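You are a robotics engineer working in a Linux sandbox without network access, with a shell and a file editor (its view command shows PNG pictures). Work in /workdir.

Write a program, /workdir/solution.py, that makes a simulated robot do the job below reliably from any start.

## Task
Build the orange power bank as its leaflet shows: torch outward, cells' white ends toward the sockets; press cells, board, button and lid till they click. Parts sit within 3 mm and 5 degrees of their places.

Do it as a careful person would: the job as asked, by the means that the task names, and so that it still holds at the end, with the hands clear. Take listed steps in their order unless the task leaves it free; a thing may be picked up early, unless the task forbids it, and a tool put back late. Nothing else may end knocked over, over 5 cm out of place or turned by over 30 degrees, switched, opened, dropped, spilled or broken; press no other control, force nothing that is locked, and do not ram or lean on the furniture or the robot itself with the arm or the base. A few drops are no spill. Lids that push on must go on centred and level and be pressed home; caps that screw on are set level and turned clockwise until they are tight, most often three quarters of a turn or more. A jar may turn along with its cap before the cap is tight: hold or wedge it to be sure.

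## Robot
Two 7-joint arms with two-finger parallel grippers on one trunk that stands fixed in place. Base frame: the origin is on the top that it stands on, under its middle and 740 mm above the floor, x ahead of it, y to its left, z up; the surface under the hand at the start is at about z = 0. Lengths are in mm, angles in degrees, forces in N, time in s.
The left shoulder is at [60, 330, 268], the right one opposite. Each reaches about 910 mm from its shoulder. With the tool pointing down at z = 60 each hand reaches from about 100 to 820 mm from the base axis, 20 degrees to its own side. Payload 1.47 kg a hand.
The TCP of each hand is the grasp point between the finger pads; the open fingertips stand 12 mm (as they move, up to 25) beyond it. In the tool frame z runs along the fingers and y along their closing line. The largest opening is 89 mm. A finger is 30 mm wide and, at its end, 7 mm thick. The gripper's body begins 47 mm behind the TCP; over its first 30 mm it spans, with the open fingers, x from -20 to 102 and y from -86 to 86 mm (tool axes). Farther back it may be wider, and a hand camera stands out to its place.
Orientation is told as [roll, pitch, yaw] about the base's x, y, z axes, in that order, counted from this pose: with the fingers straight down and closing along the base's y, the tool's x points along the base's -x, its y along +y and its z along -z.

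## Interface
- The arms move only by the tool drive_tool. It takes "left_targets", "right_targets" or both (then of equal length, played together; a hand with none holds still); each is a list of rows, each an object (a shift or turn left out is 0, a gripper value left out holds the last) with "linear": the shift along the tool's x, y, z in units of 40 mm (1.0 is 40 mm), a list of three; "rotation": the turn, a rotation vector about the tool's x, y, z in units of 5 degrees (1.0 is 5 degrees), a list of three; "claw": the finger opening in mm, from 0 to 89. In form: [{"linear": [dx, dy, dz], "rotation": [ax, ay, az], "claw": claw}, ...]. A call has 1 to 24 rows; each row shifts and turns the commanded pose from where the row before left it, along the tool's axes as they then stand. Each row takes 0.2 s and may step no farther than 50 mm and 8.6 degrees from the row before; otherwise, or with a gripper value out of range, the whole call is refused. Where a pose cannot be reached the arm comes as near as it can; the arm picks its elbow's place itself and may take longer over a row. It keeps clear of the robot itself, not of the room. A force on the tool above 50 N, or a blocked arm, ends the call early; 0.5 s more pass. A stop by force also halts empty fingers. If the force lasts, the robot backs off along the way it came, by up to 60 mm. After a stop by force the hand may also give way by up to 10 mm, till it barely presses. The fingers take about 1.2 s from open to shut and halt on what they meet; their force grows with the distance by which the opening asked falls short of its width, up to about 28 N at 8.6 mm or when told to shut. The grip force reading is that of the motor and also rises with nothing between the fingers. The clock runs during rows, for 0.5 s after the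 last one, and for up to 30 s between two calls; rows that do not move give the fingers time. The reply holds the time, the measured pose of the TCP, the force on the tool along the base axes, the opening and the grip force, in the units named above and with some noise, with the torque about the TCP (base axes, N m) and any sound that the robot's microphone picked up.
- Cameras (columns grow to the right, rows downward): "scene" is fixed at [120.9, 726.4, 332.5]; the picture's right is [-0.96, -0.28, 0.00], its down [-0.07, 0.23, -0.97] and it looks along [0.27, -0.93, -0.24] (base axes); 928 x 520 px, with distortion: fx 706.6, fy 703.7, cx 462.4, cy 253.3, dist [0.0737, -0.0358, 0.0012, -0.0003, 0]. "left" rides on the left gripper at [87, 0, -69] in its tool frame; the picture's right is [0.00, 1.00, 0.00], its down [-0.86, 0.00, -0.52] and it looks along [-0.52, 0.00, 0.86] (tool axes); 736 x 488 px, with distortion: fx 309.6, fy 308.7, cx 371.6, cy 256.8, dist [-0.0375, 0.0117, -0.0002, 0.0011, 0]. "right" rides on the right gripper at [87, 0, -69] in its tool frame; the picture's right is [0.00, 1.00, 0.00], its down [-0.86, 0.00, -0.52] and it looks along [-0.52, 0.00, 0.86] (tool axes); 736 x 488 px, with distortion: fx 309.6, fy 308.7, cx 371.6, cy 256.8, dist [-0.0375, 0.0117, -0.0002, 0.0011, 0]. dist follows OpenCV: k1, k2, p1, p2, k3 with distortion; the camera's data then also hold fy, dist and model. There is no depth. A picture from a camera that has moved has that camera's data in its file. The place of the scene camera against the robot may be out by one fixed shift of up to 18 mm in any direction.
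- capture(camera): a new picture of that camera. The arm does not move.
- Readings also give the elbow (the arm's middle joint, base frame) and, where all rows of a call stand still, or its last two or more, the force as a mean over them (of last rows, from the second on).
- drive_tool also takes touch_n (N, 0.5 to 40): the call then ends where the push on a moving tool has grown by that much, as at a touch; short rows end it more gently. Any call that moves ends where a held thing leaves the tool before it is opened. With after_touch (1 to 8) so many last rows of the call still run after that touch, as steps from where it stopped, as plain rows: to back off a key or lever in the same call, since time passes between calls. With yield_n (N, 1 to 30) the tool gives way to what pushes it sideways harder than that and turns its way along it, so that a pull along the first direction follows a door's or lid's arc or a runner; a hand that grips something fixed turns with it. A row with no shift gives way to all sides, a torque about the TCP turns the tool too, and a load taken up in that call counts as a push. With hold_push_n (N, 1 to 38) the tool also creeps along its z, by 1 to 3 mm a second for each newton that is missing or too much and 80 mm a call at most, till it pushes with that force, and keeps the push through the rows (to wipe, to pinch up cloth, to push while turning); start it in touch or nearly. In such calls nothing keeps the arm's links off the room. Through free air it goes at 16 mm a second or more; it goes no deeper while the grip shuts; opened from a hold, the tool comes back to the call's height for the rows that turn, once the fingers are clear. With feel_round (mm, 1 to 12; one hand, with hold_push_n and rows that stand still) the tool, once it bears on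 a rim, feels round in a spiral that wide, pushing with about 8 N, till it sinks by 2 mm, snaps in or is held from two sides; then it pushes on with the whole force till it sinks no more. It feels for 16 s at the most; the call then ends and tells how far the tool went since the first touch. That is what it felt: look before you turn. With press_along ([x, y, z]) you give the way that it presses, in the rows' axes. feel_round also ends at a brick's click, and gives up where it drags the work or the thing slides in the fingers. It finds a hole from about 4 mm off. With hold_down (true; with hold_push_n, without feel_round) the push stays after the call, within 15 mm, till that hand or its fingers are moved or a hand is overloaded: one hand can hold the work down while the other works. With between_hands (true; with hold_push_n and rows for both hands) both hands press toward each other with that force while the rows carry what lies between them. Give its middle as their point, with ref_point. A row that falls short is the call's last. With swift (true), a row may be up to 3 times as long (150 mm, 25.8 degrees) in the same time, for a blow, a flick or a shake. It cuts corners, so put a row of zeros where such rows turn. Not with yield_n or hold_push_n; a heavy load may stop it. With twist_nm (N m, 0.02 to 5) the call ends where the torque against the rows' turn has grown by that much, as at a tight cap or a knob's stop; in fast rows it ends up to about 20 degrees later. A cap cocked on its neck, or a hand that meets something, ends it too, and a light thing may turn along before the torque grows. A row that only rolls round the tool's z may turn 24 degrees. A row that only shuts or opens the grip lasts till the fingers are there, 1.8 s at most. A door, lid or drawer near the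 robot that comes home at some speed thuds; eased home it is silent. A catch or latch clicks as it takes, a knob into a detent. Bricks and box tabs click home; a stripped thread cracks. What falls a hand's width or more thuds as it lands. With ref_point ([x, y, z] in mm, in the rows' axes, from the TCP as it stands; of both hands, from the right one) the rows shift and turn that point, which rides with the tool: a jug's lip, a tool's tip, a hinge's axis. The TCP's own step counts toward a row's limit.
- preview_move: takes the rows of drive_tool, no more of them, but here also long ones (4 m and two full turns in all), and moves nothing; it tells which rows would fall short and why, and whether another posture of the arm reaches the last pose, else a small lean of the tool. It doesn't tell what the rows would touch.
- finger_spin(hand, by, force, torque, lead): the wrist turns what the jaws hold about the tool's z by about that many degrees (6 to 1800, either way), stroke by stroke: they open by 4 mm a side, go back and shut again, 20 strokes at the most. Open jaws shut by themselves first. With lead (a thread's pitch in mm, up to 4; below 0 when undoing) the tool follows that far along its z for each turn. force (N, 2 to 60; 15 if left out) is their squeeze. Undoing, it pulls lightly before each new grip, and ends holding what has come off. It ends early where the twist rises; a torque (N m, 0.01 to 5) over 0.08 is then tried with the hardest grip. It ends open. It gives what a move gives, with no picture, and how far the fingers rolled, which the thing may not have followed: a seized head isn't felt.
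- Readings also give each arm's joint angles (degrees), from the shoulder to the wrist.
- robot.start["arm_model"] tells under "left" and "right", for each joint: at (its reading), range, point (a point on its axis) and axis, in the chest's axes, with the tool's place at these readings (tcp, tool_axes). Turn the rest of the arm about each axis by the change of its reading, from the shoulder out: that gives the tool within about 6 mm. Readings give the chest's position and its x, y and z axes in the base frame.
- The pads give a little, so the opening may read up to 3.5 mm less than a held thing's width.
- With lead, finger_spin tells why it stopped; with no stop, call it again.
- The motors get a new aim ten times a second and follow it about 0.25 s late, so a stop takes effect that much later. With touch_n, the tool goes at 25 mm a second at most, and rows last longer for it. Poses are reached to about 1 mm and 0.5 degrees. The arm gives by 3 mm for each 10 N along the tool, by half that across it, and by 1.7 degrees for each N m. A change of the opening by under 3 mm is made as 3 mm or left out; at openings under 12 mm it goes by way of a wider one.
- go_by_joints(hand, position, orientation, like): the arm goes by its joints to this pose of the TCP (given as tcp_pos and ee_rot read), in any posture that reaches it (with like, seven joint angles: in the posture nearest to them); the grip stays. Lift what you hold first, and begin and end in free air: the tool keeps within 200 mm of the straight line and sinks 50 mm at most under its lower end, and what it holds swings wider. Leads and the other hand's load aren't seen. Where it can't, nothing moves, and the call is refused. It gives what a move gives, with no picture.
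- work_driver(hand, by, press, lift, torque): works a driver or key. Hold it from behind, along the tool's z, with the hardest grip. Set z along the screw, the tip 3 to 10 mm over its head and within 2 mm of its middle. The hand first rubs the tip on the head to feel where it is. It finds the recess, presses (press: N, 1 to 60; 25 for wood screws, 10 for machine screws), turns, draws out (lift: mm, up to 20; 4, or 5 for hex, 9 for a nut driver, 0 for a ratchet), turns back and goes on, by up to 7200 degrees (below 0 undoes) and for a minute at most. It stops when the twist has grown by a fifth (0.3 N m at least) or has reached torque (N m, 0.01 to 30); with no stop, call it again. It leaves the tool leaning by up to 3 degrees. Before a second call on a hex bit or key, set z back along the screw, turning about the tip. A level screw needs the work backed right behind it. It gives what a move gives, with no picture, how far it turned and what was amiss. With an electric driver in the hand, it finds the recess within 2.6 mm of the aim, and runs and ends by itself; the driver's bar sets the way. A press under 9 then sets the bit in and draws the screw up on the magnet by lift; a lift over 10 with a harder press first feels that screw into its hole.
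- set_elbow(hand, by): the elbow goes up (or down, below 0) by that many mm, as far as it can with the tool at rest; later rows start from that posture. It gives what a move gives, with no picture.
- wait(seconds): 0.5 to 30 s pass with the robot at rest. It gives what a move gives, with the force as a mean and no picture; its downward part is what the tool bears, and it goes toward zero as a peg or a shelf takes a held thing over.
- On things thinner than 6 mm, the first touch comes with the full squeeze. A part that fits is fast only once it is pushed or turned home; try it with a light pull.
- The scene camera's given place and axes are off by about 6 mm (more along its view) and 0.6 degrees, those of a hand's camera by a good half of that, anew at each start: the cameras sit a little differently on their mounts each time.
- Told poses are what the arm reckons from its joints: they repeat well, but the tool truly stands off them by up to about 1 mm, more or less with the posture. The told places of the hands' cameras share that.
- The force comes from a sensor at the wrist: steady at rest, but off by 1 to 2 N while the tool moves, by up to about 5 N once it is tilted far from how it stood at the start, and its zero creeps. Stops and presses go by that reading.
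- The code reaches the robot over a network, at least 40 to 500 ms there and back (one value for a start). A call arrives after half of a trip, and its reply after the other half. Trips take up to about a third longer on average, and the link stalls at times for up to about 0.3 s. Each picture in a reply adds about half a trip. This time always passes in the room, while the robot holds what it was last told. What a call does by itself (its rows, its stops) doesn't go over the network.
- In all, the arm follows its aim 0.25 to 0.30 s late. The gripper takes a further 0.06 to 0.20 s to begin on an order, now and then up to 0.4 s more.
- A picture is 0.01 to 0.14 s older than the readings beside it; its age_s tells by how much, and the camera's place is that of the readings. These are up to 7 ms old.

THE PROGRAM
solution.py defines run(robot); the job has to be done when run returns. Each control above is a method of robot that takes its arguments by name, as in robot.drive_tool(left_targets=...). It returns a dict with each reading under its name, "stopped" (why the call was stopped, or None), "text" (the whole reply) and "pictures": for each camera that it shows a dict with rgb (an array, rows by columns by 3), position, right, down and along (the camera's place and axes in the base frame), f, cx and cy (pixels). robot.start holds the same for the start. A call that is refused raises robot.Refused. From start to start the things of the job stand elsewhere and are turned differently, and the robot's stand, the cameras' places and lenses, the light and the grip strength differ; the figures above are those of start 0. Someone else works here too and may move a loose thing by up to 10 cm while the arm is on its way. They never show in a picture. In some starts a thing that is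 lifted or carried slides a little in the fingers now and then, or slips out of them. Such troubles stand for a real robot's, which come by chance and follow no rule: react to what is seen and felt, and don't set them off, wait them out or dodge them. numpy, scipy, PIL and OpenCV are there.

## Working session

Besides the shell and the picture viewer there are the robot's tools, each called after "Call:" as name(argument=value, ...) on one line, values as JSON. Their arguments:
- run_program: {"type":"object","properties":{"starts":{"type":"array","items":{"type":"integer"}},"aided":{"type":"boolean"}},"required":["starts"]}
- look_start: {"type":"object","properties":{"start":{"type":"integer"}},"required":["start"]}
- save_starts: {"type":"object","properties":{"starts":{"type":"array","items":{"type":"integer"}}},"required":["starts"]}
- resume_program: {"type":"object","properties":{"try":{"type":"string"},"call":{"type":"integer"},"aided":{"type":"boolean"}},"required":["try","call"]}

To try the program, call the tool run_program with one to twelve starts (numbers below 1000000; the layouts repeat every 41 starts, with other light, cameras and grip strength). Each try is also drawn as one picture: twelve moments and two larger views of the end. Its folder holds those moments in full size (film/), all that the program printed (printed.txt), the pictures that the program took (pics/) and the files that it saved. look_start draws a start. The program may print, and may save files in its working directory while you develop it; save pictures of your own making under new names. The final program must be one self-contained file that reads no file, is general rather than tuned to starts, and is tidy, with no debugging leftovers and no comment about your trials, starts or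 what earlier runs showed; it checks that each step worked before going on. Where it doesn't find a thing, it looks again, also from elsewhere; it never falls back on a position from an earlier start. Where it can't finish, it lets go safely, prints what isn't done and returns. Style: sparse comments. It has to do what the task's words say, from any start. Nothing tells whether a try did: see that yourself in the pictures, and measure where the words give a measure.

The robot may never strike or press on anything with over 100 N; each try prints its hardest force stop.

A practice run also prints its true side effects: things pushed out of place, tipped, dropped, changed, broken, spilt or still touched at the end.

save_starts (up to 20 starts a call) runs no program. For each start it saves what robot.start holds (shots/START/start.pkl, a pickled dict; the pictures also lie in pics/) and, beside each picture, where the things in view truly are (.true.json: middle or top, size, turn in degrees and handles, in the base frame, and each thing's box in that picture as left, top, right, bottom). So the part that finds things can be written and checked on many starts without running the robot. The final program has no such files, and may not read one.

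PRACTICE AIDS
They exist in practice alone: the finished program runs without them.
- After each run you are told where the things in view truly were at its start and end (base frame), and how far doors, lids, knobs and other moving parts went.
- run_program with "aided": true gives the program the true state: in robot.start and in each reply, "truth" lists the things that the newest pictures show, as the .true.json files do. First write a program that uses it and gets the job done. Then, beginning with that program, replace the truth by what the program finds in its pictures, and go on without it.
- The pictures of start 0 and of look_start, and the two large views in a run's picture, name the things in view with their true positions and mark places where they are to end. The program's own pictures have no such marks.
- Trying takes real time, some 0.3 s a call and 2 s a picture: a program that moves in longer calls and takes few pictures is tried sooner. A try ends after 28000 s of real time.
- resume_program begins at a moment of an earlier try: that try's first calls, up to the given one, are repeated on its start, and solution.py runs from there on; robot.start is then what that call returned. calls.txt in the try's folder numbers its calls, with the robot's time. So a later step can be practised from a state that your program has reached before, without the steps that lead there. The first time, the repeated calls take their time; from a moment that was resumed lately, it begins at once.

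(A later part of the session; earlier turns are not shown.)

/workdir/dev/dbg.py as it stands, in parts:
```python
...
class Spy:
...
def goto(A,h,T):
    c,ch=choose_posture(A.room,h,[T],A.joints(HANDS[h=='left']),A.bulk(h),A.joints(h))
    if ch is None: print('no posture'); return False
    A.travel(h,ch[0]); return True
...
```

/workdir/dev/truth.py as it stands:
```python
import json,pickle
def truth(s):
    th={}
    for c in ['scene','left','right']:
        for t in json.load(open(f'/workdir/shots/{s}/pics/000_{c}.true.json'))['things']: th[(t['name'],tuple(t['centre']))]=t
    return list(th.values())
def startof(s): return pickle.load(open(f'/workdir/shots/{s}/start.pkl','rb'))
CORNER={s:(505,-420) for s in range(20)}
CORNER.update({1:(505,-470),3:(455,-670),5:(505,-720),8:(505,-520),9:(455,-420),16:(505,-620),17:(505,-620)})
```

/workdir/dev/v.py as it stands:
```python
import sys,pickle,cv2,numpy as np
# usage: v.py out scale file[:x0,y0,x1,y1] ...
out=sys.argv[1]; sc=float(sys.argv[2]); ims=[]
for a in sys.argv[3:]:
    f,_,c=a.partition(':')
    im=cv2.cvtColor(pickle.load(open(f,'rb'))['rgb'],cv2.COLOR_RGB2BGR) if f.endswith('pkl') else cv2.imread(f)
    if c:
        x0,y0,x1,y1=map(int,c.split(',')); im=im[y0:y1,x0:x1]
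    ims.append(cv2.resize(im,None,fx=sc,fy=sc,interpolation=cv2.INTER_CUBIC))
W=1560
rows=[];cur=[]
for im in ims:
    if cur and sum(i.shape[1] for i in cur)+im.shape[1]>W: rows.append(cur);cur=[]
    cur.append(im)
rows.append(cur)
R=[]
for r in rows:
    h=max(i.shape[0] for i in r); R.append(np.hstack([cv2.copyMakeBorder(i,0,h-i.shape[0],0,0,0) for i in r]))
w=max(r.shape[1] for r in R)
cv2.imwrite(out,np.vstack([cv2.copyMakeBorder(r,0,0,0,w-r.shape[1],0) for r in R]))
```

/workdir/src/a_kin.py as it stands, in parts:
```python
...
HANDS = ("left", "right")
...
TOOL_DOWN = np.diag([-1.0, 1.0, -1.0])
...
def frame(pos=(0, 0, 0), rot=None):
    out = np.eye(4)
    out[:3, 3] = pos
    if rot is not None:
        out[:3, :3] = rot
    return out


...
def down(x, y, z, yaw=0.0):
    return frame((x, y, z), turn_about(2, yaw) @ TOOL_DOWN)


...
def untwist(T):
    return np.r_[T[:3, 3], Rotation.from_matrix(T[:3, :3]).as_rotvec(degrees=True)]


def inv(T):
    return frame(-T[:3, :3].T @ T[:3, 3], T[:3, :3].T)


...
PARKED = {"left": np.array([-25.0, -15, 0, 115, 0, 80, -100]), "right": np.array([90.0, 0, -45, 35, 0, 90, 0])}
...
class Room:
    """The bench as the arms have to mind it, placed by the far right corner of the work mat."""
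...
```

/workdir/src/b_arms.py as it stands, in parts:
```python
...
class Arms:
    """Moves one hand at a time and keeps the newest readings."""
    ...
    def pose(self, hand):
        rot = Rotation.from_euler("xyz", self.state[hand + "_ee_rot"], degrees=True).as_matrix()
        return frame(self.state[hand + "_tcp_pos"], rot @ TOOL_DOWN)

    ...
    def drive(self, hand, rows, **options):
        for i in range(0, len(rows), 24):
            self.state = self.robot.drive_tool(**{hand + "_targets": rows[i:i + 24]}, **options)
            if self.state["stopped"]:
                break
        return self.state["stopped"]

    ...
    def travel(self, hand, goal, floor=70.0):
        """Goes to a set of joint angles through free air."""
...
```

```bash
cd /workdir; D=runs/007_start5; cut -c1-250 $D/log.txt | sed -n 1,50p; grep -o 'dq=[0-9.]*' $D/log.txt | tr '\n' ' '; python3 dev/v.py /tmp/a.png 1 $D/g_front89.pkl $D/g_front25.pkl $D/g_side0.pkl $D/g_side89.pkl $D/mast1.pkl $D/mast2.pkl
```

```text
#1 go_by_joints left {} t=5.4 p=[380.3, -35.3, 335.6] r=[-0.1, -57.0, -89.8] F=[-0.1, -0.2, -0.1] M=[0.01, -0.01, 0.01] w=88.8 g=0.1 q=[82.9, -27.6, -41.2, 138.2, 48.0, 32.2, 94.2] dq=2.9
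#2 drive_tool right {} t=6.9 p=[66.1, -624.0, 264.7] r=[0.0, -0.1, -0.2] F=[-0.2, -0.2, 0.1] M=[0.02, -0.03, 0.0] w=88.8 g=0.1 q=[-85.5, -36.5, -2.7, 143.0, -1.5, 73.5, 92.9]
#3 capture None {'camera': 'left'}
#4 capture None {'camera': 'right'}
#5 drive_tool right {} t=10.3 p=[66.1, -624.1, 264.7] r=[0.0, -0.1, -0.2] F=[-0.2, 0.1, 0.1] M=[-0.01, -0.02, 0.0] w=54.8 g=0.0 q=[-85.5, -36.5, -2.7, 143.0, -1.5, 73.5, 92.9]
#6 capture None {'camera': 'left'}
#7 capture None {'camera': 'right'}
#8 drive_tool right {} t=13.7 p=[66.1, -624.1, 264.6] r=[0.0, -0.1, -0.2] F=[0.0, -0.1, 0.1] M=[0.02, 0.0, 0.0] w=24.8 g=0.2 q=[-85.5, -36.5, -2.7, 143.0, -1.5, 73.5, 92.9]
#9 capture None {'camera': 'left'}
#10 capture None {'camera': 'right'}
#11 drive_tool right {} t=16.9 p=[66.1, -624.1, 264.6] r=[0.0, -0.1, -0.2] F=[0.0, -0.1, 0.1] M=[0.02, -0.01, 0.01] w=0.0 g=22.7 q=[-85.5, -36.5, -2.7, 143.0, -1.5, 73.5, 92.9]
#12 capture None {'camera': 'left'}
#13 capture None {'camera': 'right'}
#14 go_by_joints right {} t=21.1 p=[326.7, -506.0, 259.4] r=[0.2, 0.0, 89.9] F=[0.0, -0.3, 0.2] M=[0.03, 0.0, 0.0] w=0.0 g=23.4 q=[-32.0, -30.7, -1.2, 140.1, -0.7, 70.8, 57.4] dq=0.2
#15 go_by_joints right {} t=23.4 p=[379.4, -199.5, 250.2] r=[0.1, 0.0, 179.9] F=[0.2, -0.5, 0.3] M=[0.07, 0.03, 0.0] w=0.0 g=22.6 q=[21.0, -25.2, 1.1, 137.5, 0.4, 67.7, 22.0] dq=0.8
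#16 capture None {'camera': 'left'}
#17 drive_tool right {} t=27.4 p=[379.6, -200.3, 250.1] r=[0.0, 0.1, 179.8] F=[0.2, -0.5, 0.2] M=[0.07, 0.03, 0.0] w=88.8 g=0.0 q=[20.9, -25.3, 1.1, 137.6, 0.4, 67.6, 22.0]
#18 capture None {'camera': 'left'}
#19 go_by_joints left {} t=30.0 p=[191.4, 38.4, 192.2] r=[0.1, -34.3, -168.9] F=[-0.3, -0.1, 0.3] M=[0.03, -0.06, -0.01] w=88.8 g=0.1 q=[115.0, -32.6, -63.4, 140.9, 3.5, 67.9, 68.5] dq=3.6
#20 capture None {'camera': 'left'}
#21 go_by_joints left {} t=32.7 p=[119.7, -59.2, 334.5] r=[-0.1, -2.2, 153.5] F=[0.5, 0.8, 0.0] M=[-0.11, 0.08, 0.01] w=88.8 g=0.1 q=[95.1, -15.8, -12.7, 115.1, -1.7, 81.6, 56.7] dq=2.2
#22 capture None {'camera': 'left'}
#23 go_by_joints left {} t=36.0 p=[410.9, 143.1, 335.3] r=[1.0, 0.0, 129.2] F=[0.0, 0.2, -0.1] M=[-0.02, 0.0, 0.0] w=88.8 g=0.1 q=[33.9, -15.5, -5.4, 115.2, -0.6, 80.6, -22.1] dq=1.1
#24 go_by_joints left {} t=38.7 p=[424.1, 500.1, 334.8] r=[0.2, -0.1, 105.3] F=[0.1, -0.1, 0.1] M=[0.03, 0.02, 0.0] w=88.8 g=0.0 q=[-24.2, -14.8, -0.7, 114.7, -0.3, 80.2, -99.5] dq=0.8
#25 go_by_joints right {} t=42.6 p=[336.1, -563.7, 114.2] r=[0.1, -9.9, -86.2] F=[0.4, -0.1, 0.2] M=[0.01, 0.06, -0.01] w=88.8 g=0.1 q=[-33.5, -13.9, -4.2, 154.2, -15.1, 33.9, -119.3] dq=2.3
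#26 drive_tool right {} t=44.1 p=[336.2, -563.1, 54.7] r=[0.1, -10.0, -85.8] F=[0.3, -0.2, 0.4] M=[0.04, 0.04, 0.0] w=88.8 g=0.1 q=[-34.9, -3.0, -4.4, 156.2, -21.0, 21.0, -114.2]
#27 drive_tool right {} t=45.5 p=[336.3, -564.5, 54.2] r=[-0.2, -10.1, -85.9] F=[-0.2, 0.0, -0.2] M=[-0.01, -0.03, 0.02] w=88.8 g=0.1 q=[-35.0, -2.7, -4.4, 156.0, -21.6, 21.2, -113.6]
#28 drive_tool right {} t=46.9 p=[336.7, -562.7, 55.3] r=[-0.1, -10.1, -86.0] F=[0.1, -0.4, 0.3] M=[0.07, 0.01, 0.0] w=88.8 g=0.1 q=[-34.8, -3.0, -4.3, 156.1, -21.5, 21.4, -113.5]
#29 drive_tool right {} t=48.2 p=[336.2, -564.4, 54.0] r=[-0.1, -10.1, -86.0] F=[0.0, -0.7, 0.4] M=[0.1, -0.01, 0.01] w=88.8 g=0.1 q=[-35.0, -2.7, -4.4, 156.0, -21.6, 21.1, -113.6]
#30 drive_tool right {} t=49.7 p=[335.7, -563.4, 54.2] r=[0.3, -9.9, -86.0] F=[0.1, -0.4, 0.1] M=[0.07, 0.0, 0.0] w=88.8 g=0.1 q=[-34.9, -2.9, -4.6, 156.4, -20.7, 20.7, -114.5]
#31 capture None {'camera': 'right'}
#32 drive_tool right {} t=52.1 p=[336.3, -563.6, 115.1] r=[-0.2, -9.7, -85.9] F=[0.1, -0.4, 0.3] M=[0.07, 0.01, 0.0] w=88.8 g=0.1 q=[-32.7, -13.8, -5.0, 153.8, -15.2, 34.5, -119.5]
#33 go_by_joints right {} t=58.2 p=[353.8, -544.0, 114.5] r=[0.1, -10.0, 4.1] F=[-0.1, -0.6, 0.1] M=[0.07, -0.01, 0.01] w=88.8 g=0.0 q=[-31.9, -14.2, -6.9, 154.7, 9.7, 32.4, 129.3] dq=1.1
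#34 drive_tool right {} t=59.8 p=[353.5, -543.9, 54.3] r=[0.0, -10.0, 4.1] F=[-0.1, -0.4, 0.4] M=[0.04, -0.01, 0.02] w=88.8 g=0.1 q=[-28.8, -2.9, -8.1, 156.6, 18.6, 19.7, 121.8]
#35 drive_tool right {} t=61.1 p=[353.4, -543.1, 54.4] r=[0.0, -10.0, 3.7] F=[0.1, -0.1, 0.3] M=[0.01, 0.01, 0.0] w=88.8 g=0.3 q=[-28.8, -3.0, -8.0, 156.8, 18.4, 19.5, 122.5]
#36 drive_tool right {} t=62.4 p=[353.9, -544.3, 55.5] r=[0.0, -10.0, 4.2] F=[0.3, -0.7, 0.3] M=[0.09, 0.04, 0.01] w=88.8 g=0.0 q=[-28.9, -3.0, -8.1, 156.5, 18.3, 19.9, 122.0]
#37 drive_tool right {} t=63.7 p=[353.6, -543.0, 54.3] r=[0.0, -10.0, 4.2] F=[0.1, -0.4, 0.3] M=[0.05, 0.03, 0.01] w=88.8 g=0.0 q=[-28.8, -3.0, -8.1, 156.7, 18.5, 19.6, 121.8]
#38 drive_tool right {} t=65.1 p=[353.9, -544.2, 54.2] r=[0.0, -10.0, 3.7] F=[0.0, -0.4, 0.0] M=[0.04, -0.01, 0.01] w=88.8 g=0.1 q=[-28.8, -2.8, -8.0, 156.6, 18.5, 19.5, 122.4]
#39 capture None {'camera': 'right'}
#40 drive_tool right {} t=67.5 p=[353.1, -543.4, 114.9] r=[0.0, -10.1, 3.7] F=[0.1, -0.4, 0.1] M=[0.05, 0.01, 0.0] w=88.8 g=0.0 q=[-31.8, -14.5, -6.9, 154.9, 9.4, 32.3, 130.1]
#41 go_by_joints right {} t=70.5 p=[333.5, -526.3, 114.5] r=[0.0, -9.9, 94.0] F=[0.1, -0.8, 0.5] M=[0.1, 0.03, -0.01] w=88.8 g=0.0 q=[-36.3, -10.2, -3.3, 147.2, 8.6, 50.1, 40.6] dq=2.8
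#42 drive_tool right {} t=72.0 p=[333.8, -526.1, 54.4] r=[0.1, -10.0, 93.9] F=[0.3, -0.4, 0.1] M=[0.05, 0.05, 0.0] w=88.8 g=0.1 q=[-35.4, -0.8, -3.5, 149.8, 11.7, 38.4, 37.6]
#43 drive_tool right {} t=73.3 p=[333.8, -526.2, 54.7] r=[0.0, -9.9, 93.9] F=[0.3, -0.4, 0.2] M=[0.05, 0.04, 0.0] w=88.8 g=0.1 q=[-35.4, -0.9, -3.5, 149.9, 11.6, 38.3, 37.7]
#44 drive_tool right {} t=74.7 p=[333.8, -526.2, 54.7] r=[0.0, -9.9, 93.9] F=[0.3, -0.4, 0.1] M=[0.05, 0.05, 0.0] w=88.8 g=0.1 q=[-35.4, -0.9, -3.5, 149.9, 11.6, 38.3, 37.7]
#45 drive_tool right {} t=76.1 p=[333.6, -527.1, 53.8] r=[-0.1, -10.2, 94.2] F=[0.1, -0.3, 0.4] M=[0.02, 0.01, -0.01] w=88.8 g=0.0 q=[-35.5, -0.5, -3.6, 149.6, 12.0, 38.5, 36.7]
#46 drive_tool right {} t=77.4 p=[333.8, -525.8, 54.7] r=[-0.1, -10.2, 94.2] F=[0.4, -0.2, 0.2] M=[0.02, 0.06, 0.0] w=88.8 g=0.1 q=[-35.4, -0.8, -3.5, 149.8, 12.0, 38.6, 37.0]
#47 capture None {'camera': 'right'}
#48 drive_tool right {} t=79.6 p=[333.6, -526.9, 114.7] r=[0.1, -9.7, 94.2] F=[0.1, 0.0, 0.5] M=[-0.01, 0.02, -0.01] w=88.8 g=0.2 q=[-35.8, -10.1, -3.7, 147.1, 8.2, 50.1, 40.8]
#49 go_by_joints right {} t=82.3 p=[316.6, -546.7, 114.0] r=[0.0, -10.0, -175.7] F=[0.4, -0.2, 0.2] M=[0.05, 0.06, -0.01] w=88.8 g=0.0 q=[-42.6, -9.8, 6.0, 146.8, -7.2, 50.7, -36.1] dq=0.6
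#50 drive_tool right {} t=83.9 p=[316.2, -545.8, 55.3] r=[0.0, -10.1, -176.4] F=[0.0, 0.1, 0.9] M=[0.0, -0.01, 0.0] w=88.8 g=0.1 q=[-42.8, -0.8, 5.7, 149.4, -10.2, 39.5, -32.4]
dq=2.9 dq=0.2 dq=0.8 dq=3.6 dq=2.2 dq=1.1 dq=0.8 dq=2.3 dq=1.1 dq=2.8 dq=0.6 dq=1.0 dq=0.7 dq=2.9 dq=0.4 dq=2.4 dq=1.1 dq=0.7 dq=2.5 dq=10.8 dq=0.7 dq=5.4 dq=0.2 dq=0.6 dq=1.9 dq=4.0 dq=5.5 
```

View /tmp/a.png

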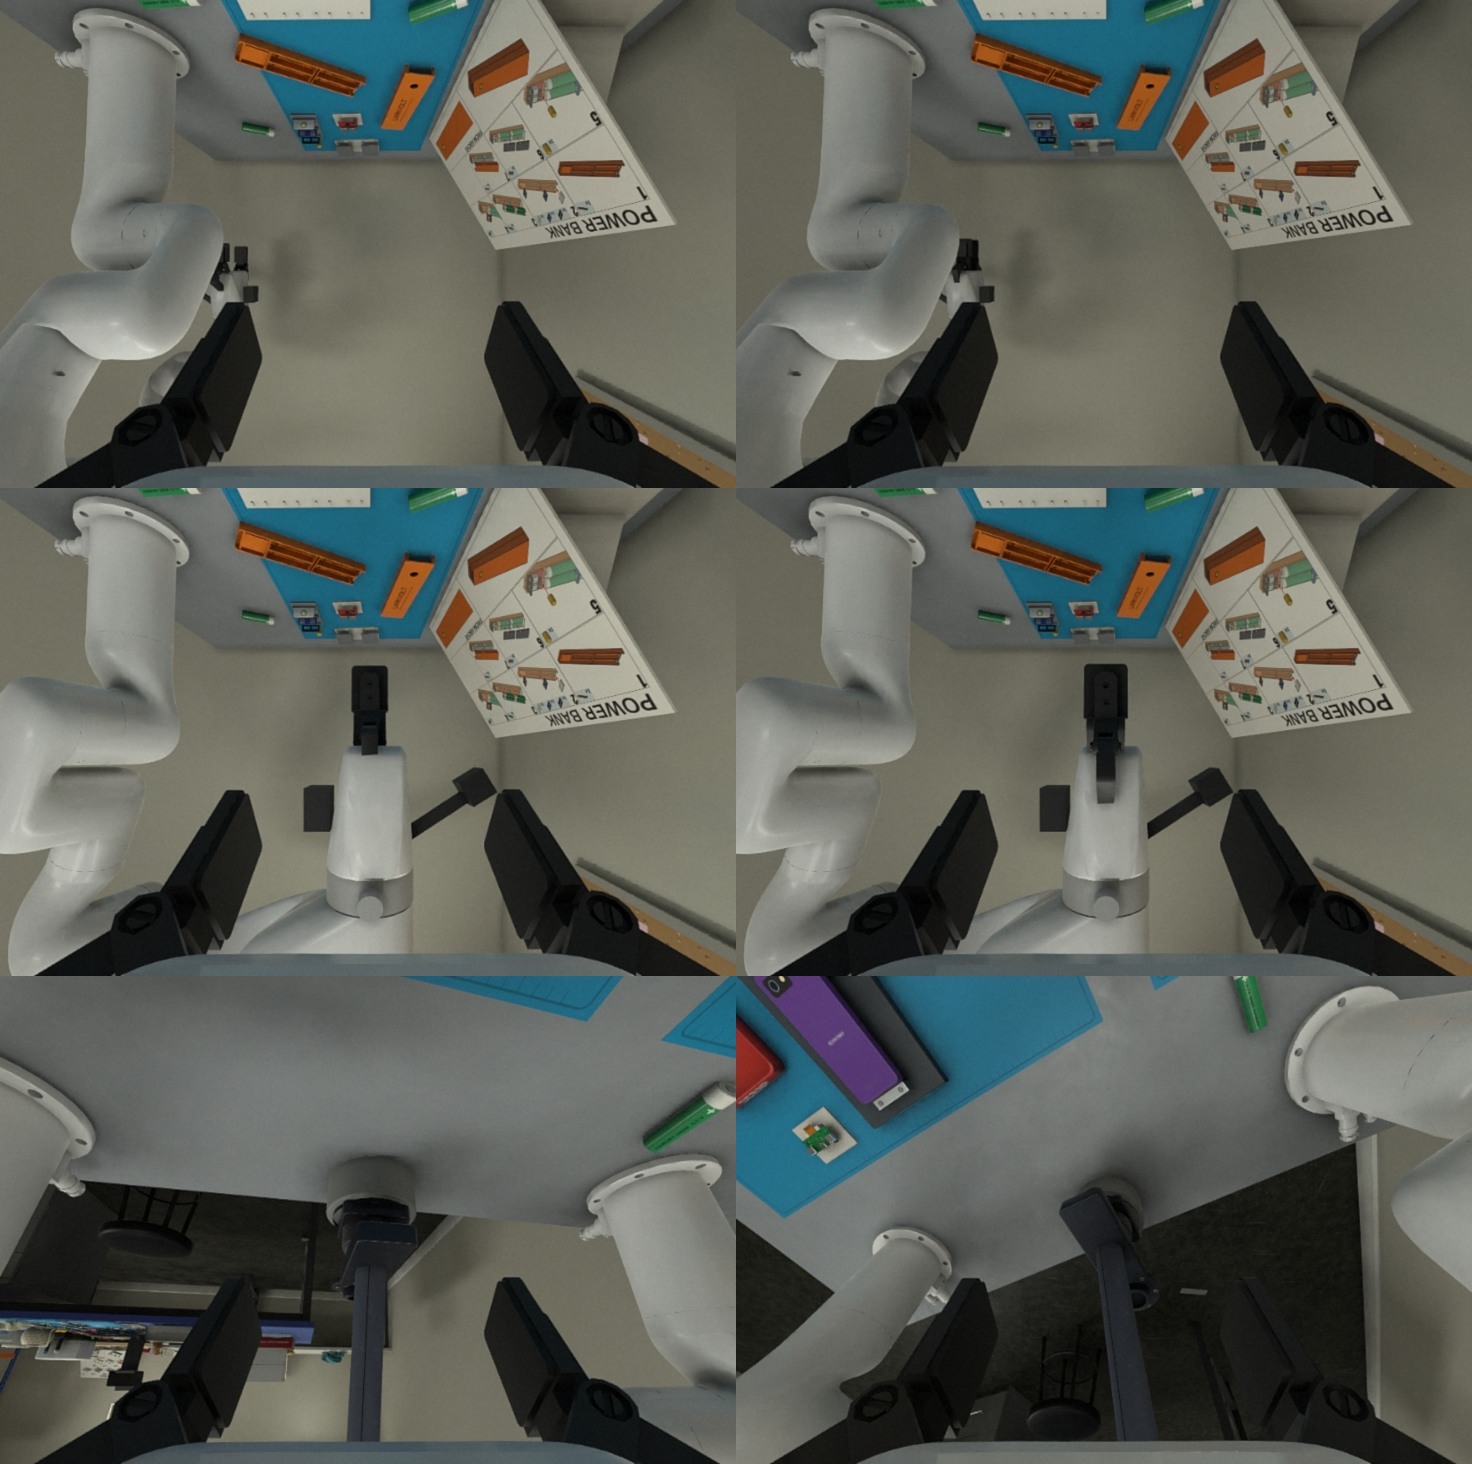

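```bash
cd /workdir; cat > /tmp/t.py <<'E'
exec(open('src/a_kin.py').read());exec(open('dev/truth.py').read())
np.set_printoptions(precision=3,suppress=True,linewidth=200)
for s in range(20):
    d=startof(s)
    for h in HANDS[:1+(s<3)]:
        p=d['pictures'][h]; T=frame(d[h+'_tcp_pos'],Rotation.from_euler('xyz',d[h+'_ee_rot'],degrees=True).as_matrix()@TOOL_DOWN)
        C=inv(T)@frame(p['position'],np.array([p['right'],p['down'],p['along']]).T)
        print(s,h,C[:3,3],C[:3,2],C[:3,0],p['f'],p['fy'],p['cx'],p['cy'],p['dist'][:2],p['rgb'].shape)
E
python3 /tmp/t.py; cat runs/007_start5/pics/004_left.json
cat > dev/e5.py <<'E'
def run(robot):
    A=Arms(Spy(robot),Room((505,-720))); h='right'
    A.travel('left',PARKED['left'])
    T=down(330,-100,80,-60); goto(A,h,T)
    def e(tag=''): 
        v=untwist(A.pose(h)@inv(frame((0,0,0),T[:3,:3]))); v[:3]-=T[:3,3]; print(tag,v,end=' | ' if not tag else '\n'); 
    def step(d,n=1,still=0,**k):
        A.drive(h,[{'linear':(np.array(d)@T[:3,:3]/40/n).tolist()}]*n+[{}]*still,**k)
    e('arrived')
    for i in range(4): A.state=A.robot.wait(seconds=1); e('wait')
    for i in range(8): step((0.2,0,0)); e('x+.2')
    for i in range(8): step((-0.2,0,0)); e('x-.2')
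    for i in range(3): A.state=A.robot.wait(seconds=1); e('wait')
    for i in range(6): step((0,0.3,0),still=5); e('y+.3')
    for i in range(6): step((0,-0.3,0),still=5); e('y-.3')
    for i in range(6): step((0,0,-2),4); e('z-2')
    for i in range(3): step((0,0,10),2); e('z+10'); step((0,0,-10),20); e('z-10 slow');A.state=A.robot.wait(seconds=1); e('wait')
    for i in range(3): step((0,0,10),2); e('z+10'); step((0,0,-10),2); e('z-10 fast');A.state=A.robot.wait(seconds=1); e('wait')
    for i in range(4): step((0,0,0)); e('zero')
E
cat src/a_kin.py src/b_arms.py dev/dbg.py dev/e5.py > solution.py
```

```text
0 left [ 86.679   0.651 -68.751] [-0.519 -0.     0.855] [-0.002  1.    -0.001] 309.6 308.7 371.6 256.8 [-0.037  0.012] (488, 736, 3)
0 right [ 87.921   0.    -69.447] [-0.517  0.     0.856] [-0.002  1.    -0.001] 309.6 308.7 371.6 256.8 [-0.037  0.012] (488, 736, 3)
1 left [ 86.3    -0.049 -68.8  ] [-0.517 -0.001  0.856] [-0.002  1.     0.   ] 309.6 308.7 371.6 256.8 [-0.037  0.012] (488, 736, 3)
1 right [ 86.797   1.751 -69.   ] [-0.517 -0.001  0.856] [-0.001  1.    -0.   ] 309.6 308.7 371.6 256.8 [-0.037  0.012] (488, 736, 3)
2 left [ 86.701  -0.449 -68.9  ] [-0.516 -0.002  0.856] [-0.001  1.     0.002] 309.6 308.7 371.6 256.8 [-0.037  0.012] (488, 736, 3)
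2 right [ 85.721   1.5   -69.25 ] [-0.517 -0.002  0.856] [-0.     1.     0.002] 309.6 308.7 371.6 256.8 [-0.037  0.012] (488, 736, 3)
3 left [ 86.1  -0.7 -68.7] [-0.517  0.002  0.856] [ 0.002  1.    -0.   ] 309.6 308.7 371.6 256.8 [-0.037  0.012] (488, 736, 3)
4 left [ 86.381  -0.389 -68.75 ] [-0.517 -0.001  0.856] [0.001 1.    0.001] 309.6 308.7 371.6 256.8 [-0.037  0.012] (488, 736, 3)
5 left [ 87.1  -0.7 -68.3] [-0.516  0.001  0.856] [ 0.001  1.    -0.   ] 309.6 308.7 371.6 256.8 [-0.037  0.012] (488, 736, 3)
6 left [ 86.68   -0.7   -68.751] [-0.516  0.001  0.857] [ 0.     1.    -0.001] 309.6 308.7 371.6 256.8 [-0.037  0.012] (488, 736, 3)
7 left [ 86.981  -0.6   -68.352] [-0.516  0.002  0.856] [ 0.001  1.    -0.002] 309.6 308.7 371.6 256.8 [-0.037  0.012] (488, 736, 3)
8 left [ 86.6   0.7 -68.7] [-0.518 -0.     0.856] [-0.001  1.    -0.001] 309.6 308.7 371.6 256.8 [-0.037  0.012] (488, 736, 3)
9 left [ 86.8    -0.051 -67.6  ] [-0.516  0.001  0.857] [ 0.002  1.    -0.   ] 309.6 308.7 371.6 256.8 [-0.037  0.012] (488, 736, 3)
10 left [ 86.1  -0.4 -68.5] [-0.518 -0.001  0.855] [0.    1.    0.001] 309.6 308.7 371.6 256.8 [-0.037  0.012] (488, 736, 3)
11 left [ 87.019  -0.332 -68.749] [-0.518 -0.002  0.855] [-0.001  1.     0.002] 309.6 308.7 371.6 256.8 [-0.037  0.012] (488, 736, 3)
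12 left [ 87.1  -0.5 -68.6] [-0.516  0.002  0.856] [ 0.002  1.    -0.001] 309.6 308.7 371.6 256.8 [-0.037  0.012] (488, 736, 3)
13 left [ 87.2     0.048 -69.   ] [-0.517  0.001  0.856] [ 0.001  1.    -0.   ] 309.6 308.7 371.6 256.8 [-0.037  0.012] (488, 736, 3)
14 left [ 86.982   0.229 -68.352] [-0.518 -0.001  0.856] [0.002 1.    0.002] 309.6 308.7 371.6 256.8 [-0.037  0.012] (488, 736, 3)
15 left [ 86.9   0.5 -68.8] [-0.517  0.     0.856] [0.001 1.    0.   ] 309.6 308.7 371.6 256.8 [-0.037  0.012] (488, 736, 3)
16 left [ 86.599  -0.451 -68.8  ] [-0.518  0.001  0.856] [ 0.001  1.    -0.001] 309.6 308.7 371.6 256.8 [-0.037  0.012] (488, 736, 3)
17 left [ 87.001   0.368 -68.899] [-0.517 -0.001  0.856] [-0.     1.     0.001] 309.6 308.7 371.6 256.8 [-0.037  0.012] (488, 736, 3)
18 left [ 86.3   0.6 -68.8] [-0.517  0.001  0.856] [-0.     1.    -0.001] 309.6 308.7 371.6 256.8 [-0.037  0.012] (488, 736, 3)
19 left [ 86.12    0.27  -68.749] [-0.516 -0.001  0.856] [-0.002  1.     0.   ] 309.6 308.7 371.6 256.8 [-0.037  0.012] (488, 736, 3)
{"position": [380.4, 69.2, 298.8], "right": [1.0, 0.0012, 0.0004], "down": [-0.0004, -0.0329, 0.9995], "along": [0.0012, -0.9994, -0.0329], "f": 309.6, "cx": 371.6, "cy": 256.8, "fy": 308.7, "dist": [-0.0375, 0.0117, -0.0002, 0.0011, 0], "model": "radial", "age_s": 0.122}
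```

Call:
run_program(starts=[5], aided=true)

```text
start 5: the program ran to its end; ended at 119 s after 66 calls; force stops 0; side effects: none; picture: runs/008_start5/film.png
truly, at the start (base frame, mm): orange bank shell middle [280.0, -376.0, 6.0], turned 149.0 degrees; white torch plate middle [246.0, -536.0, 15.0], turned -90.0 degrees; blue contact plate middle [246.0, -574.0, 15.0], turned -90.0 degrees; black socket plate middle [246.0, -612.0, 15.0], turned -90.0 degrees; grey foam pad middle [317.0, -684.0, 15.0], turned -87.0 degrees; grey foam pad middle [379.0, -682.0, 15.0], turned -87.0 degrees; green battery cell middle [141.0, -572.0, 9.0], turned -28.0 degrees; green battery cell middle [162.0, -245.0, 9.0], turned 4.0 degrees; green battery cell middle [456.0, -259.0, 9.0], turned 26.0 degrees; green battery cell middle [290.0, -152.0, 9.0], turned -151.0 degrees; red power board middle [335.0, -545.0, 17.0], turned -86.0 degrees; yellow push button middle [258.0, -658.0, 7.0], turned -84.0 degrees; orange bank lid middle [440.0, -470.0, 7.0], turned 81.0 degrees; grey plate rest middle [246.0, -574.0, 5.0], turned -90.0 degrees; purple back cover middle [325.0, 150.0, 35.0], turned -90.0 degrees; power board rest middle [335.0, -545.0, 7.0], turned -86.0 degrees
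truly, at the end (base frame, mm): orange bank shell middle [280.0, -376.0, 6.0], turned 149.0 degrees; blue contact plate middle [246.0, -574.0, 15.0], turned -90.0 degrees; black socket plate middle [246.0, -612.0, 15.0], turned -90.0 degrees; grey foam pad middle [379.0, -682.0, 15.0], turned -87.0 degrees; green battery cell middle [141.0, -572.0, 9.0], turned -28.0 degrees; green battery cell middle [162.0, -245.0, 9.0], turned 4.0 degrees; green battery cell middle [456.0, -259.0, 9.0], turned 26.0 degrees; green battery cell middle [290.0, -152.0, 9.0], turned -151.0 degrees; orange bank lid middle [440.0, -470.0, 7.0], turned 81.0 degrees; white cell rest middle [305.0, -255.0, 3.0], turned -90.0 degrees; purple back cover middle [325.0, 150.0, 35.0], turned -90.0 degrees; clamped phone middle [329.0, 150.0, 19.0], turned -90.0 degrees; leaflet middle [619.0, 150.0, 133.0], turned -90.0 degrees; red scrap tray middle [380.0, 305.0, 10.0], turned -90.0 degrees; port board rest middle [265.0, 285.0, 7.0], turned -90.0 degrees; leaflet middle [615.0, -422.0, 133.0], turned -90.0 degrees
7  0.  ]
x+.2 [ 1.3   0.4  -0.3   0.07  0.27  0.  ]
x+.2 [ 1.3   0.4  -0.2   0.07  0.27  0.  ]
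x+.2 [ 1.3   0.4  -0.2   0.07  0.27  0.  ]
x+.2 [ 1.9  -0.3  -0.2   0.07  0.27  0.  ]
x-.2 [ 1.9  -0.4  -0.2   0.07  0.27  0.  ]
x-.2 [ 1.8  -0.4  -0.2   0.07  0.27  0.  ]
x-.2 [ 1.2   0.6  -0.1   0.07  0.27  0.  ]
x-.2 [ 1.3   0.5  -0.1   0.07  0.27  0.  ]
x-.2 [ 0.3  -0.1  -0.2   0.07  0.27  0.  ]
x-.2 [ 0.3  -0.1  -0.2   0.07  0.27  0.  ]
x-.2 [ 0.3  -0.1  -0.2   0.07  0.27  0.  ]
x-.2 [ 0.3  -0.1  -0.2   0.07  0.27  0.  ]
wait [ 0.3  -0.1  -0.2   0.07  0.27  0.  ]
wait [ 0.3  -0.1  -0.2   0.07  0.27  0.  ]
wait [ 0.3  -0.1  -0.2   0.07  0.27  0.  ]
y+.3 [ 0.3  -0.1  -0.2   0.07  0.27  0.  ]
y+.3 [-0.1   0.6  -0.2   0.07  0.27  0.  ]
y+.3 [-0.1   0.6  -0.2   0.07  0.27  0.  ]
y+.3 [-0.1   0.6  -0.2   0.07  0.27  0.  ]
y+.3 [ 0.    2.1  -0.4   0.07  0.27  0.  ]
y+.3 [ 0.    2.1  -0.5   0.07  0.27  0.  ]
y-.3 [ 0.    2.1  -0.4   0.07  0.27  0.  ]
y-.3 [ 0.6   1.4  -0.5   0.07  0.27  0.  ]
y-.3 [ 0.6   1.4  -0.5   0.07  0.27  0.  ]
y-.3 [ 0.    0.9  -0.3   0.07  0.27  0.  ]
y-.3 [ 0.    0.9  -0.3   0.07  0.27  0.  ]
y-.3 [ 0.3   0.1  -0.3   0.07  0.27  0.  ]
z-2 [ 0.3   0.   -1.5   0.07  0.27  0.  ]
z-2 [ 0.4   0.   -3.8   0.07  0.27  0.  ]
z-2 [ 0.4   0.   -5.8   0.07  0.27  0.  ]
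z-2 [ 0.3   0.1  -7.9   0.07  0.27  0.  ]
z-2 [ 0.3   0.1  -9.9   0.07  0.27  0.  ]
z-2 [  0.5   -0.1  -12.     0.07   0.27   0.  ]
z+10 [ 0.2  -0.2  -2.    0.07  0.27  0.  ]
z-10 slow [  0.    -0.5  -11.5    0.07   0.27   0.  ]
wait [  0.    -0.4  -11.5    0.07   0.27   0.  ]
z+10 [ 0.   -0.2  -2.2   0.07  0.27  0.  ]
z-10 slow [  0.    -0.3  -12.4    0.07   0.27   0.  ]
wait [  0.1   -0.3  -12.3    0.07   0.27   0.  ]
z+10 [ 0.8   0.   -1.8   0.12  0.19  0.  ]
z-10 slow [  0.4   -0.4  -12.6    0.07   0.27   0.  ]
wait [  0.4   -0.3  -12.4    0.07   0.27   0.  ]
z+10 [ 0.2  -0.4  -1.9   0.12  0.19  0.  ]
z-10 fast [ -0.1   -0.6  -12.     0.07   0.27   0.  ]
wait [ -0.1   -0.6  -11.8    0.07   0.27   0.  ]
z+10 [ 0.5  -0.3  -1.8   0.12  0.19  0.  ]
z-10 fast [  0.    -0.5  -11.7    0.07   0.27   0.  ]
wait [  0.    -0.4  -11.4    0.07   0.27   0.  ]
z+10 [ 0.3  -0.2  -2.1   0.07  0.27  0.  ]
z-10 fast [  0.2   -0.3  -12.3    0.07   0.27   0.  ]
wait [  0.2   -0.2  -12.     0.07   0.27   0.  ]
zero [  0.2   -0.2  -12.     0.07   0.27   0.  ]
zero [  0.2   -0.2  -12.     0.07   0.27   0.  ]
zero [  0.2   -0.2  -12.     0.07   0.27   0.  ]
zero [  0.2   -0.2  -12.     0.07   0.27   0.  ]
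```

```bash
cd /workdir; cat runs/008_start5/printed.txt
```

```text
arrived [-0.1   0.6  -0.2  -0.01  0.22  0.2 ]
wait [ 0.4   0.1  -0.1   0.07  0.27  0.  ]
wait [ 0.4   0.1  -0.1   0.07  0.27  0.  ]
wait [ 0.4   0.1  -0.1   0.07  0.27  0.  ]
wait [ 0.4   0.1  -0.1   0.07  0.27  0.  ]
x+.2 [ 0.4   0.1  -0.1   0.07  0.27  0.  ]
x+.2 [ 0.4   0.1  -0.1   0.07  0.27  0.  ]
x+.2 [ 0.4   0.1  -0.1   0.07  0.27  0.  ]
x+.2 [ 0.4   0.1  -0.1   0.07  0.27  0.  ]
x+.2 [ 1.3   0.4  -0.3   0.07  0.27  0.  ]
x+.2 [ 1.3   0.4  -0.2   0.07  0.27  0.  ]
x+.2 [ 1.3   0.4  -0.2   0.07  0.27  0.  ]
x+.2 [ 1.9  -0.3  -0.2   0.07  0.27  0.  ]
x-.2 [ 1.9  -0.4  -0.2   0.07  0.27  0.  ]
x-.2 [ 1.8  -0.4  -0.2   0.07  0.27  0.  ]
x-.2 [ 1.2   0.6  -0.1   0.07  0.27  0.  ]
x-.2 [ 1.3   0.5  -0.1   0.07  0.27  0.  ]
x-.2 [ 0.3  -0.1  -0.2   0.07  0.27  0.  ]
x-.2 [ 0.3  -0.1  -0.2   0.07  0.27  0.  ]
x-.2 [ 0.3  -0.1  -0.2   0.07  0.27  0.  ]
x-.2 [ 0.3  -0.1  -0.2   0.07  0.27  0.  ]
wait [ 0.3  -0.1  -0.2   0.07  0.27  0.  ]
wait [ 0.3  -0.1  -0.2   0.07  0.27  0.  ]
wait [ 0.3  -0.1  -0.2   0.07  0.27  0.  ]
y+.3 [ 0.3  -0.1  -0.2   0.07  0.27  0.  ]
y+.3 [-0.1   0.6  -0.2   0.07  0.27  0.  ]
y+.3 [-0.1   0.6  -0.2   0.07  0.27  0.  ]
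y+.3 [-0.1   0.6  -0.2   0.07  0.27  0.  ]
y+.3 [ 0.    2.1  -0.4   0.07  0.27  0.  ]
y+.3 [ 0.    2.1  -0.5   0.07  0.27  0.  ]
y-.3 [ 0.    2.1  -0.4   0.07  0.27  0.  ]
y-.3 [ 0.6   1.4  -0.5   0.07  0.27  0.  ]
y-.3 [ 0.6   1.4  -0.5   0.07  0.27  0.  ]
y-.3 [ 0.    0.9  -0.3   0.07  0.27  0.  ]
y-.3 [ 0.    0.9  -0.3   0.07  0.27  0.  ]
y-.3 [ 0.3   0.1  -0.3   0.07  0.27  0.  ]
z-2 [ 0.3   0.   -1.5   0.07  0.27  0.  ]
z-2 [ 0.4   0.   -3.8   0.07  0.27  0.  ]
z-2 [ 0.4   0.   -5.8   0.07  0.27  0.  ]
z-2 [ 0.3   0.1  -7.9   0.07  0.27  0.  ]
z-2 [ 0.3   0.1  -9.9   0.07  0.27  0.  ]
z-2 [  0.5   -0.1  -12.     0.07   0.27   0.  ]
z+10 [ 0.2  -0.2  -2.    0.07  0.27  0.  ]
z-10 slow [  0.    -0.5  -11.5    0.07   0.27   0.  ]
wait [  0.    -0.4  -11.5    0.07   0.27   0.  ]
z+10 [ 0.   -0.2  -2.2   0.07  0.27  0.  ]
z-10 slow [  0.    -0.3  -12.4    0.07   0.27   0.  ]
wait [  0.1   -0.3  -12.3    0.07   0.27   0.  ]
z+10 [ 0.8   0.   -1.8   0.12  0.19  0.  ]
z-10 slow [  0.4   -0.4  -12.6    0.07   0.27   0.  ]
wait [  0.4   -0.3  -12.4    0.07   0.27   0.  ]
z+10 [ 0.2  -0.4  -1.9   0.12  0.19  0.  ]
z-10 fast [ -0.1   -0.6  -12.     0.07   0.27   0.  ]
wait [ -0.1   -0.6  -11.8    0.07   0.27   0.  ]
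z+10 [ 0.5  -0.3  -1.8   0.12  0.19  0.  ]
z-10 fast [  0.    -0.5  -11.7    0.07   0.27   0.  ]
wait [  0.    -0.4  -11.4    0.07   0.27   0.  ]
z+10 [ 0.3  -0.2  -2.1   0.07  0.27  0.  ]
z-10 fast [  0.2   -0.3  -12.3    0.07   0.27   0.  ]
wait [  0.2   -0.2  -12.     0.07   0.27   0.  ]
zero [  0.2   -0.2  -12.     0.07   0.27   0.  ]
zero [  0.2   -0.2  -12.     0.07   0.27   0.  ]
zero [  0.2   -0.2  -12.     0.07   0.27   0.  ]
zero [  0.2   -0.2  -12.     0.07   0.27   0.  ]
```

```bash
cd /workdir; D=runs/007_start5; C=260,170,480,330; python3 dev/v.py /tmp/a.png 3.5 $D/board_0.pkl:$C $D/board_1.pkl:$C $D/board_2.pkl:$C $D/board_top.pkl:$C;  python3 dev/v.py /tmp/b.png 3.5 $D/plates_a.pkl:$C $D/plates_b.pkl:$C $D/plates_c.pkl:260,130,480,330 $D/plates_c2.pkl:260,130,480,330
```

```text
(no output)
```

View /tmp/a.png

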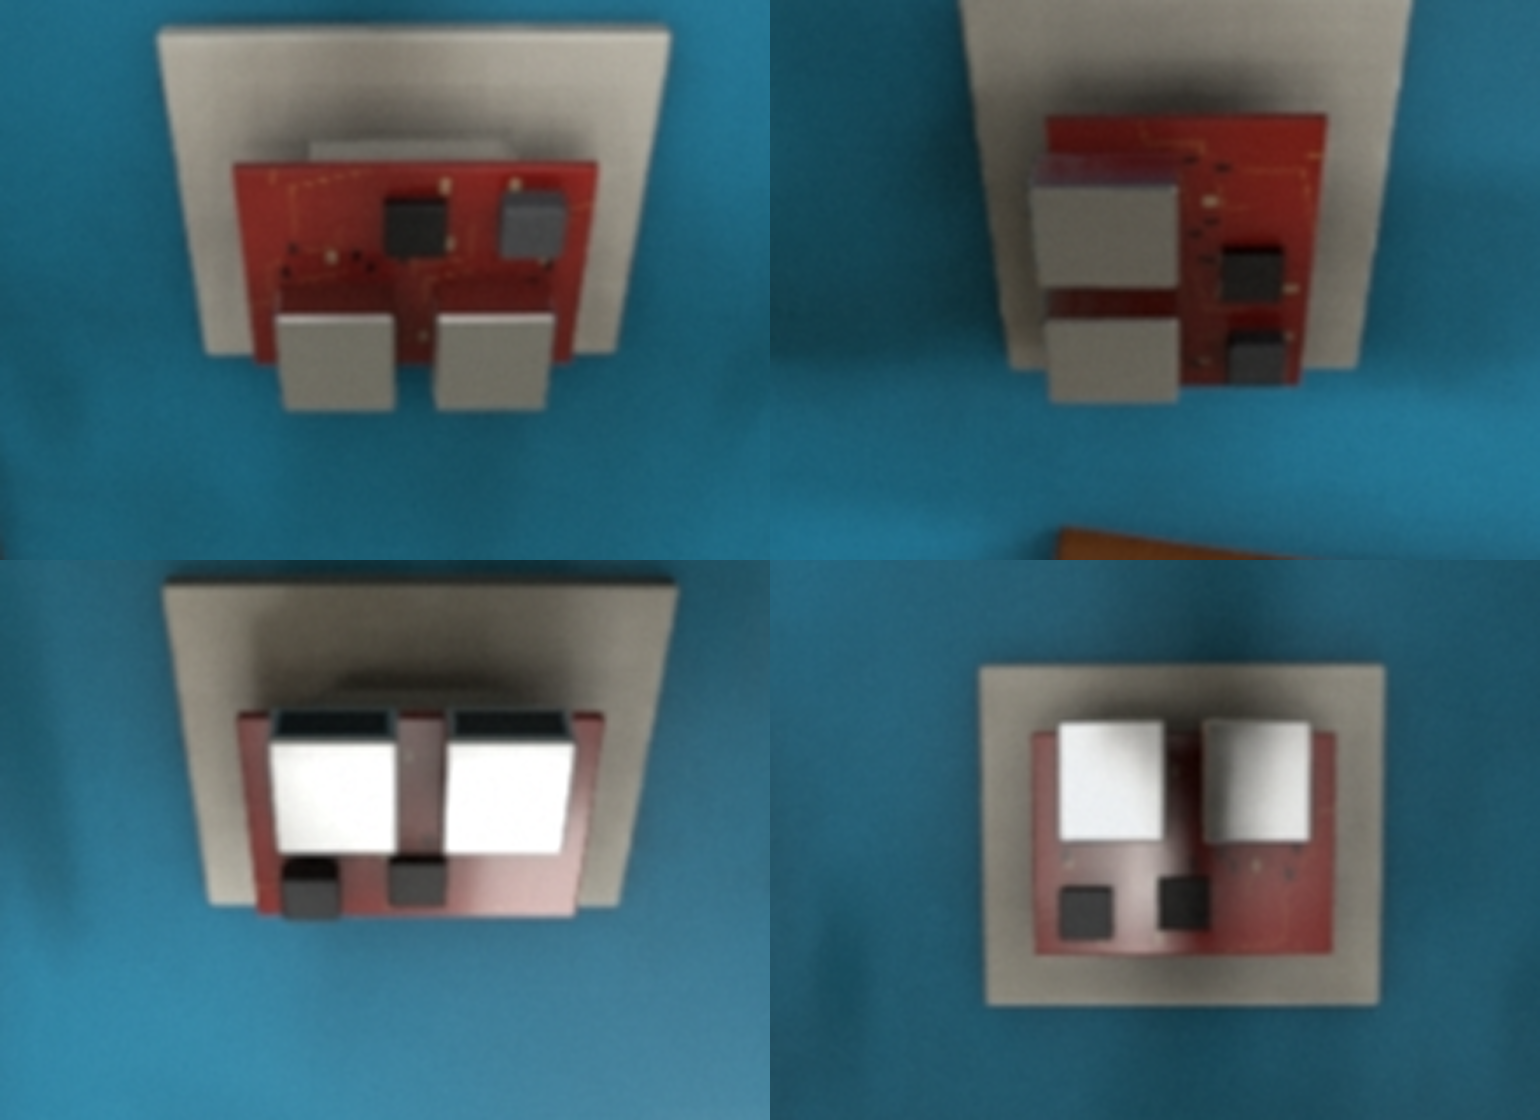

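View /tmp/b.png

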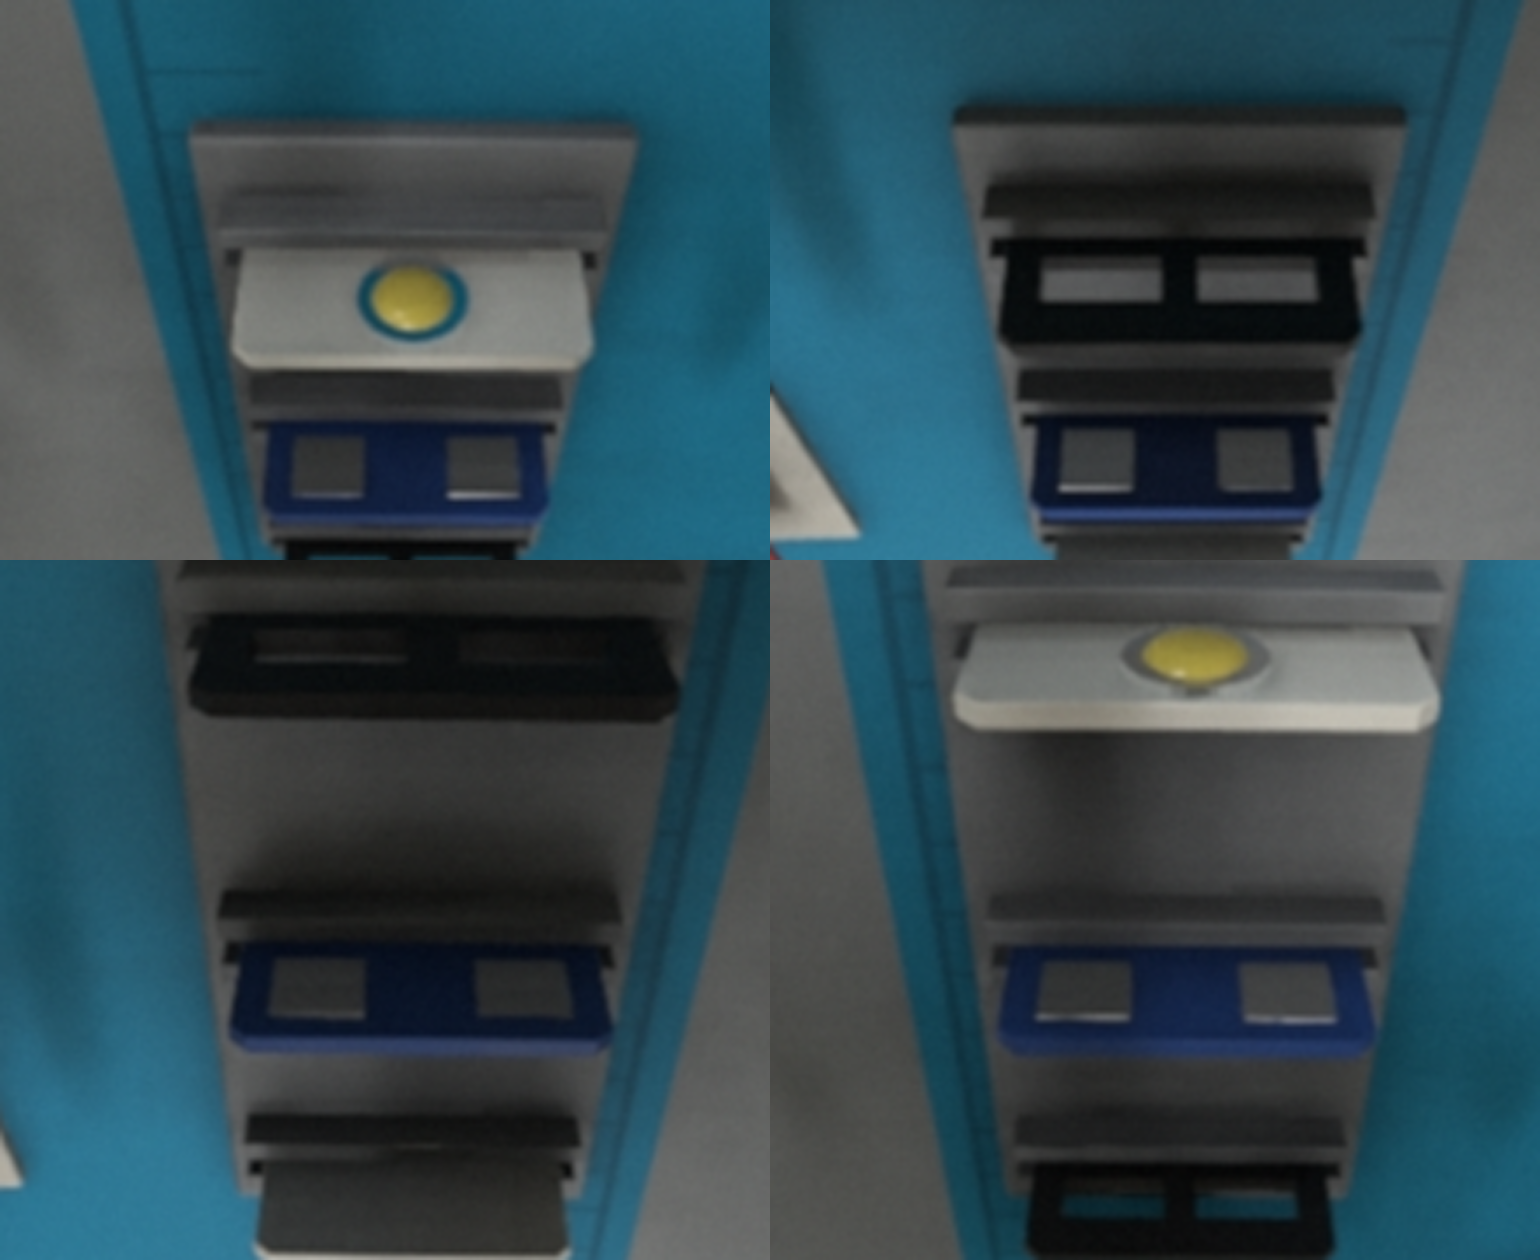

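```bash
cd /workdir; D=runs/007_start5; python3 dev/v.py /tmp/a.png 2.3 $D/plates_d.pkl:200,150,535,350 $D/button.pkl:200,150,535,350 $D/pads_a.pkl:200,140,535,350 $D/pads_b.pkl:200,140,535,350 $D/lid_a.pkl:200,140,535,340 $D/lid_b.pkl:200,140,535,340;  python3 dev/v.py /tmp/b.png 2 $D/lid_top.pkl:0,150,736,330 $D/own89.pkl:0,270,736,488 $D/own25.pkl:0,270,736,488
```

```text
(no output)
```

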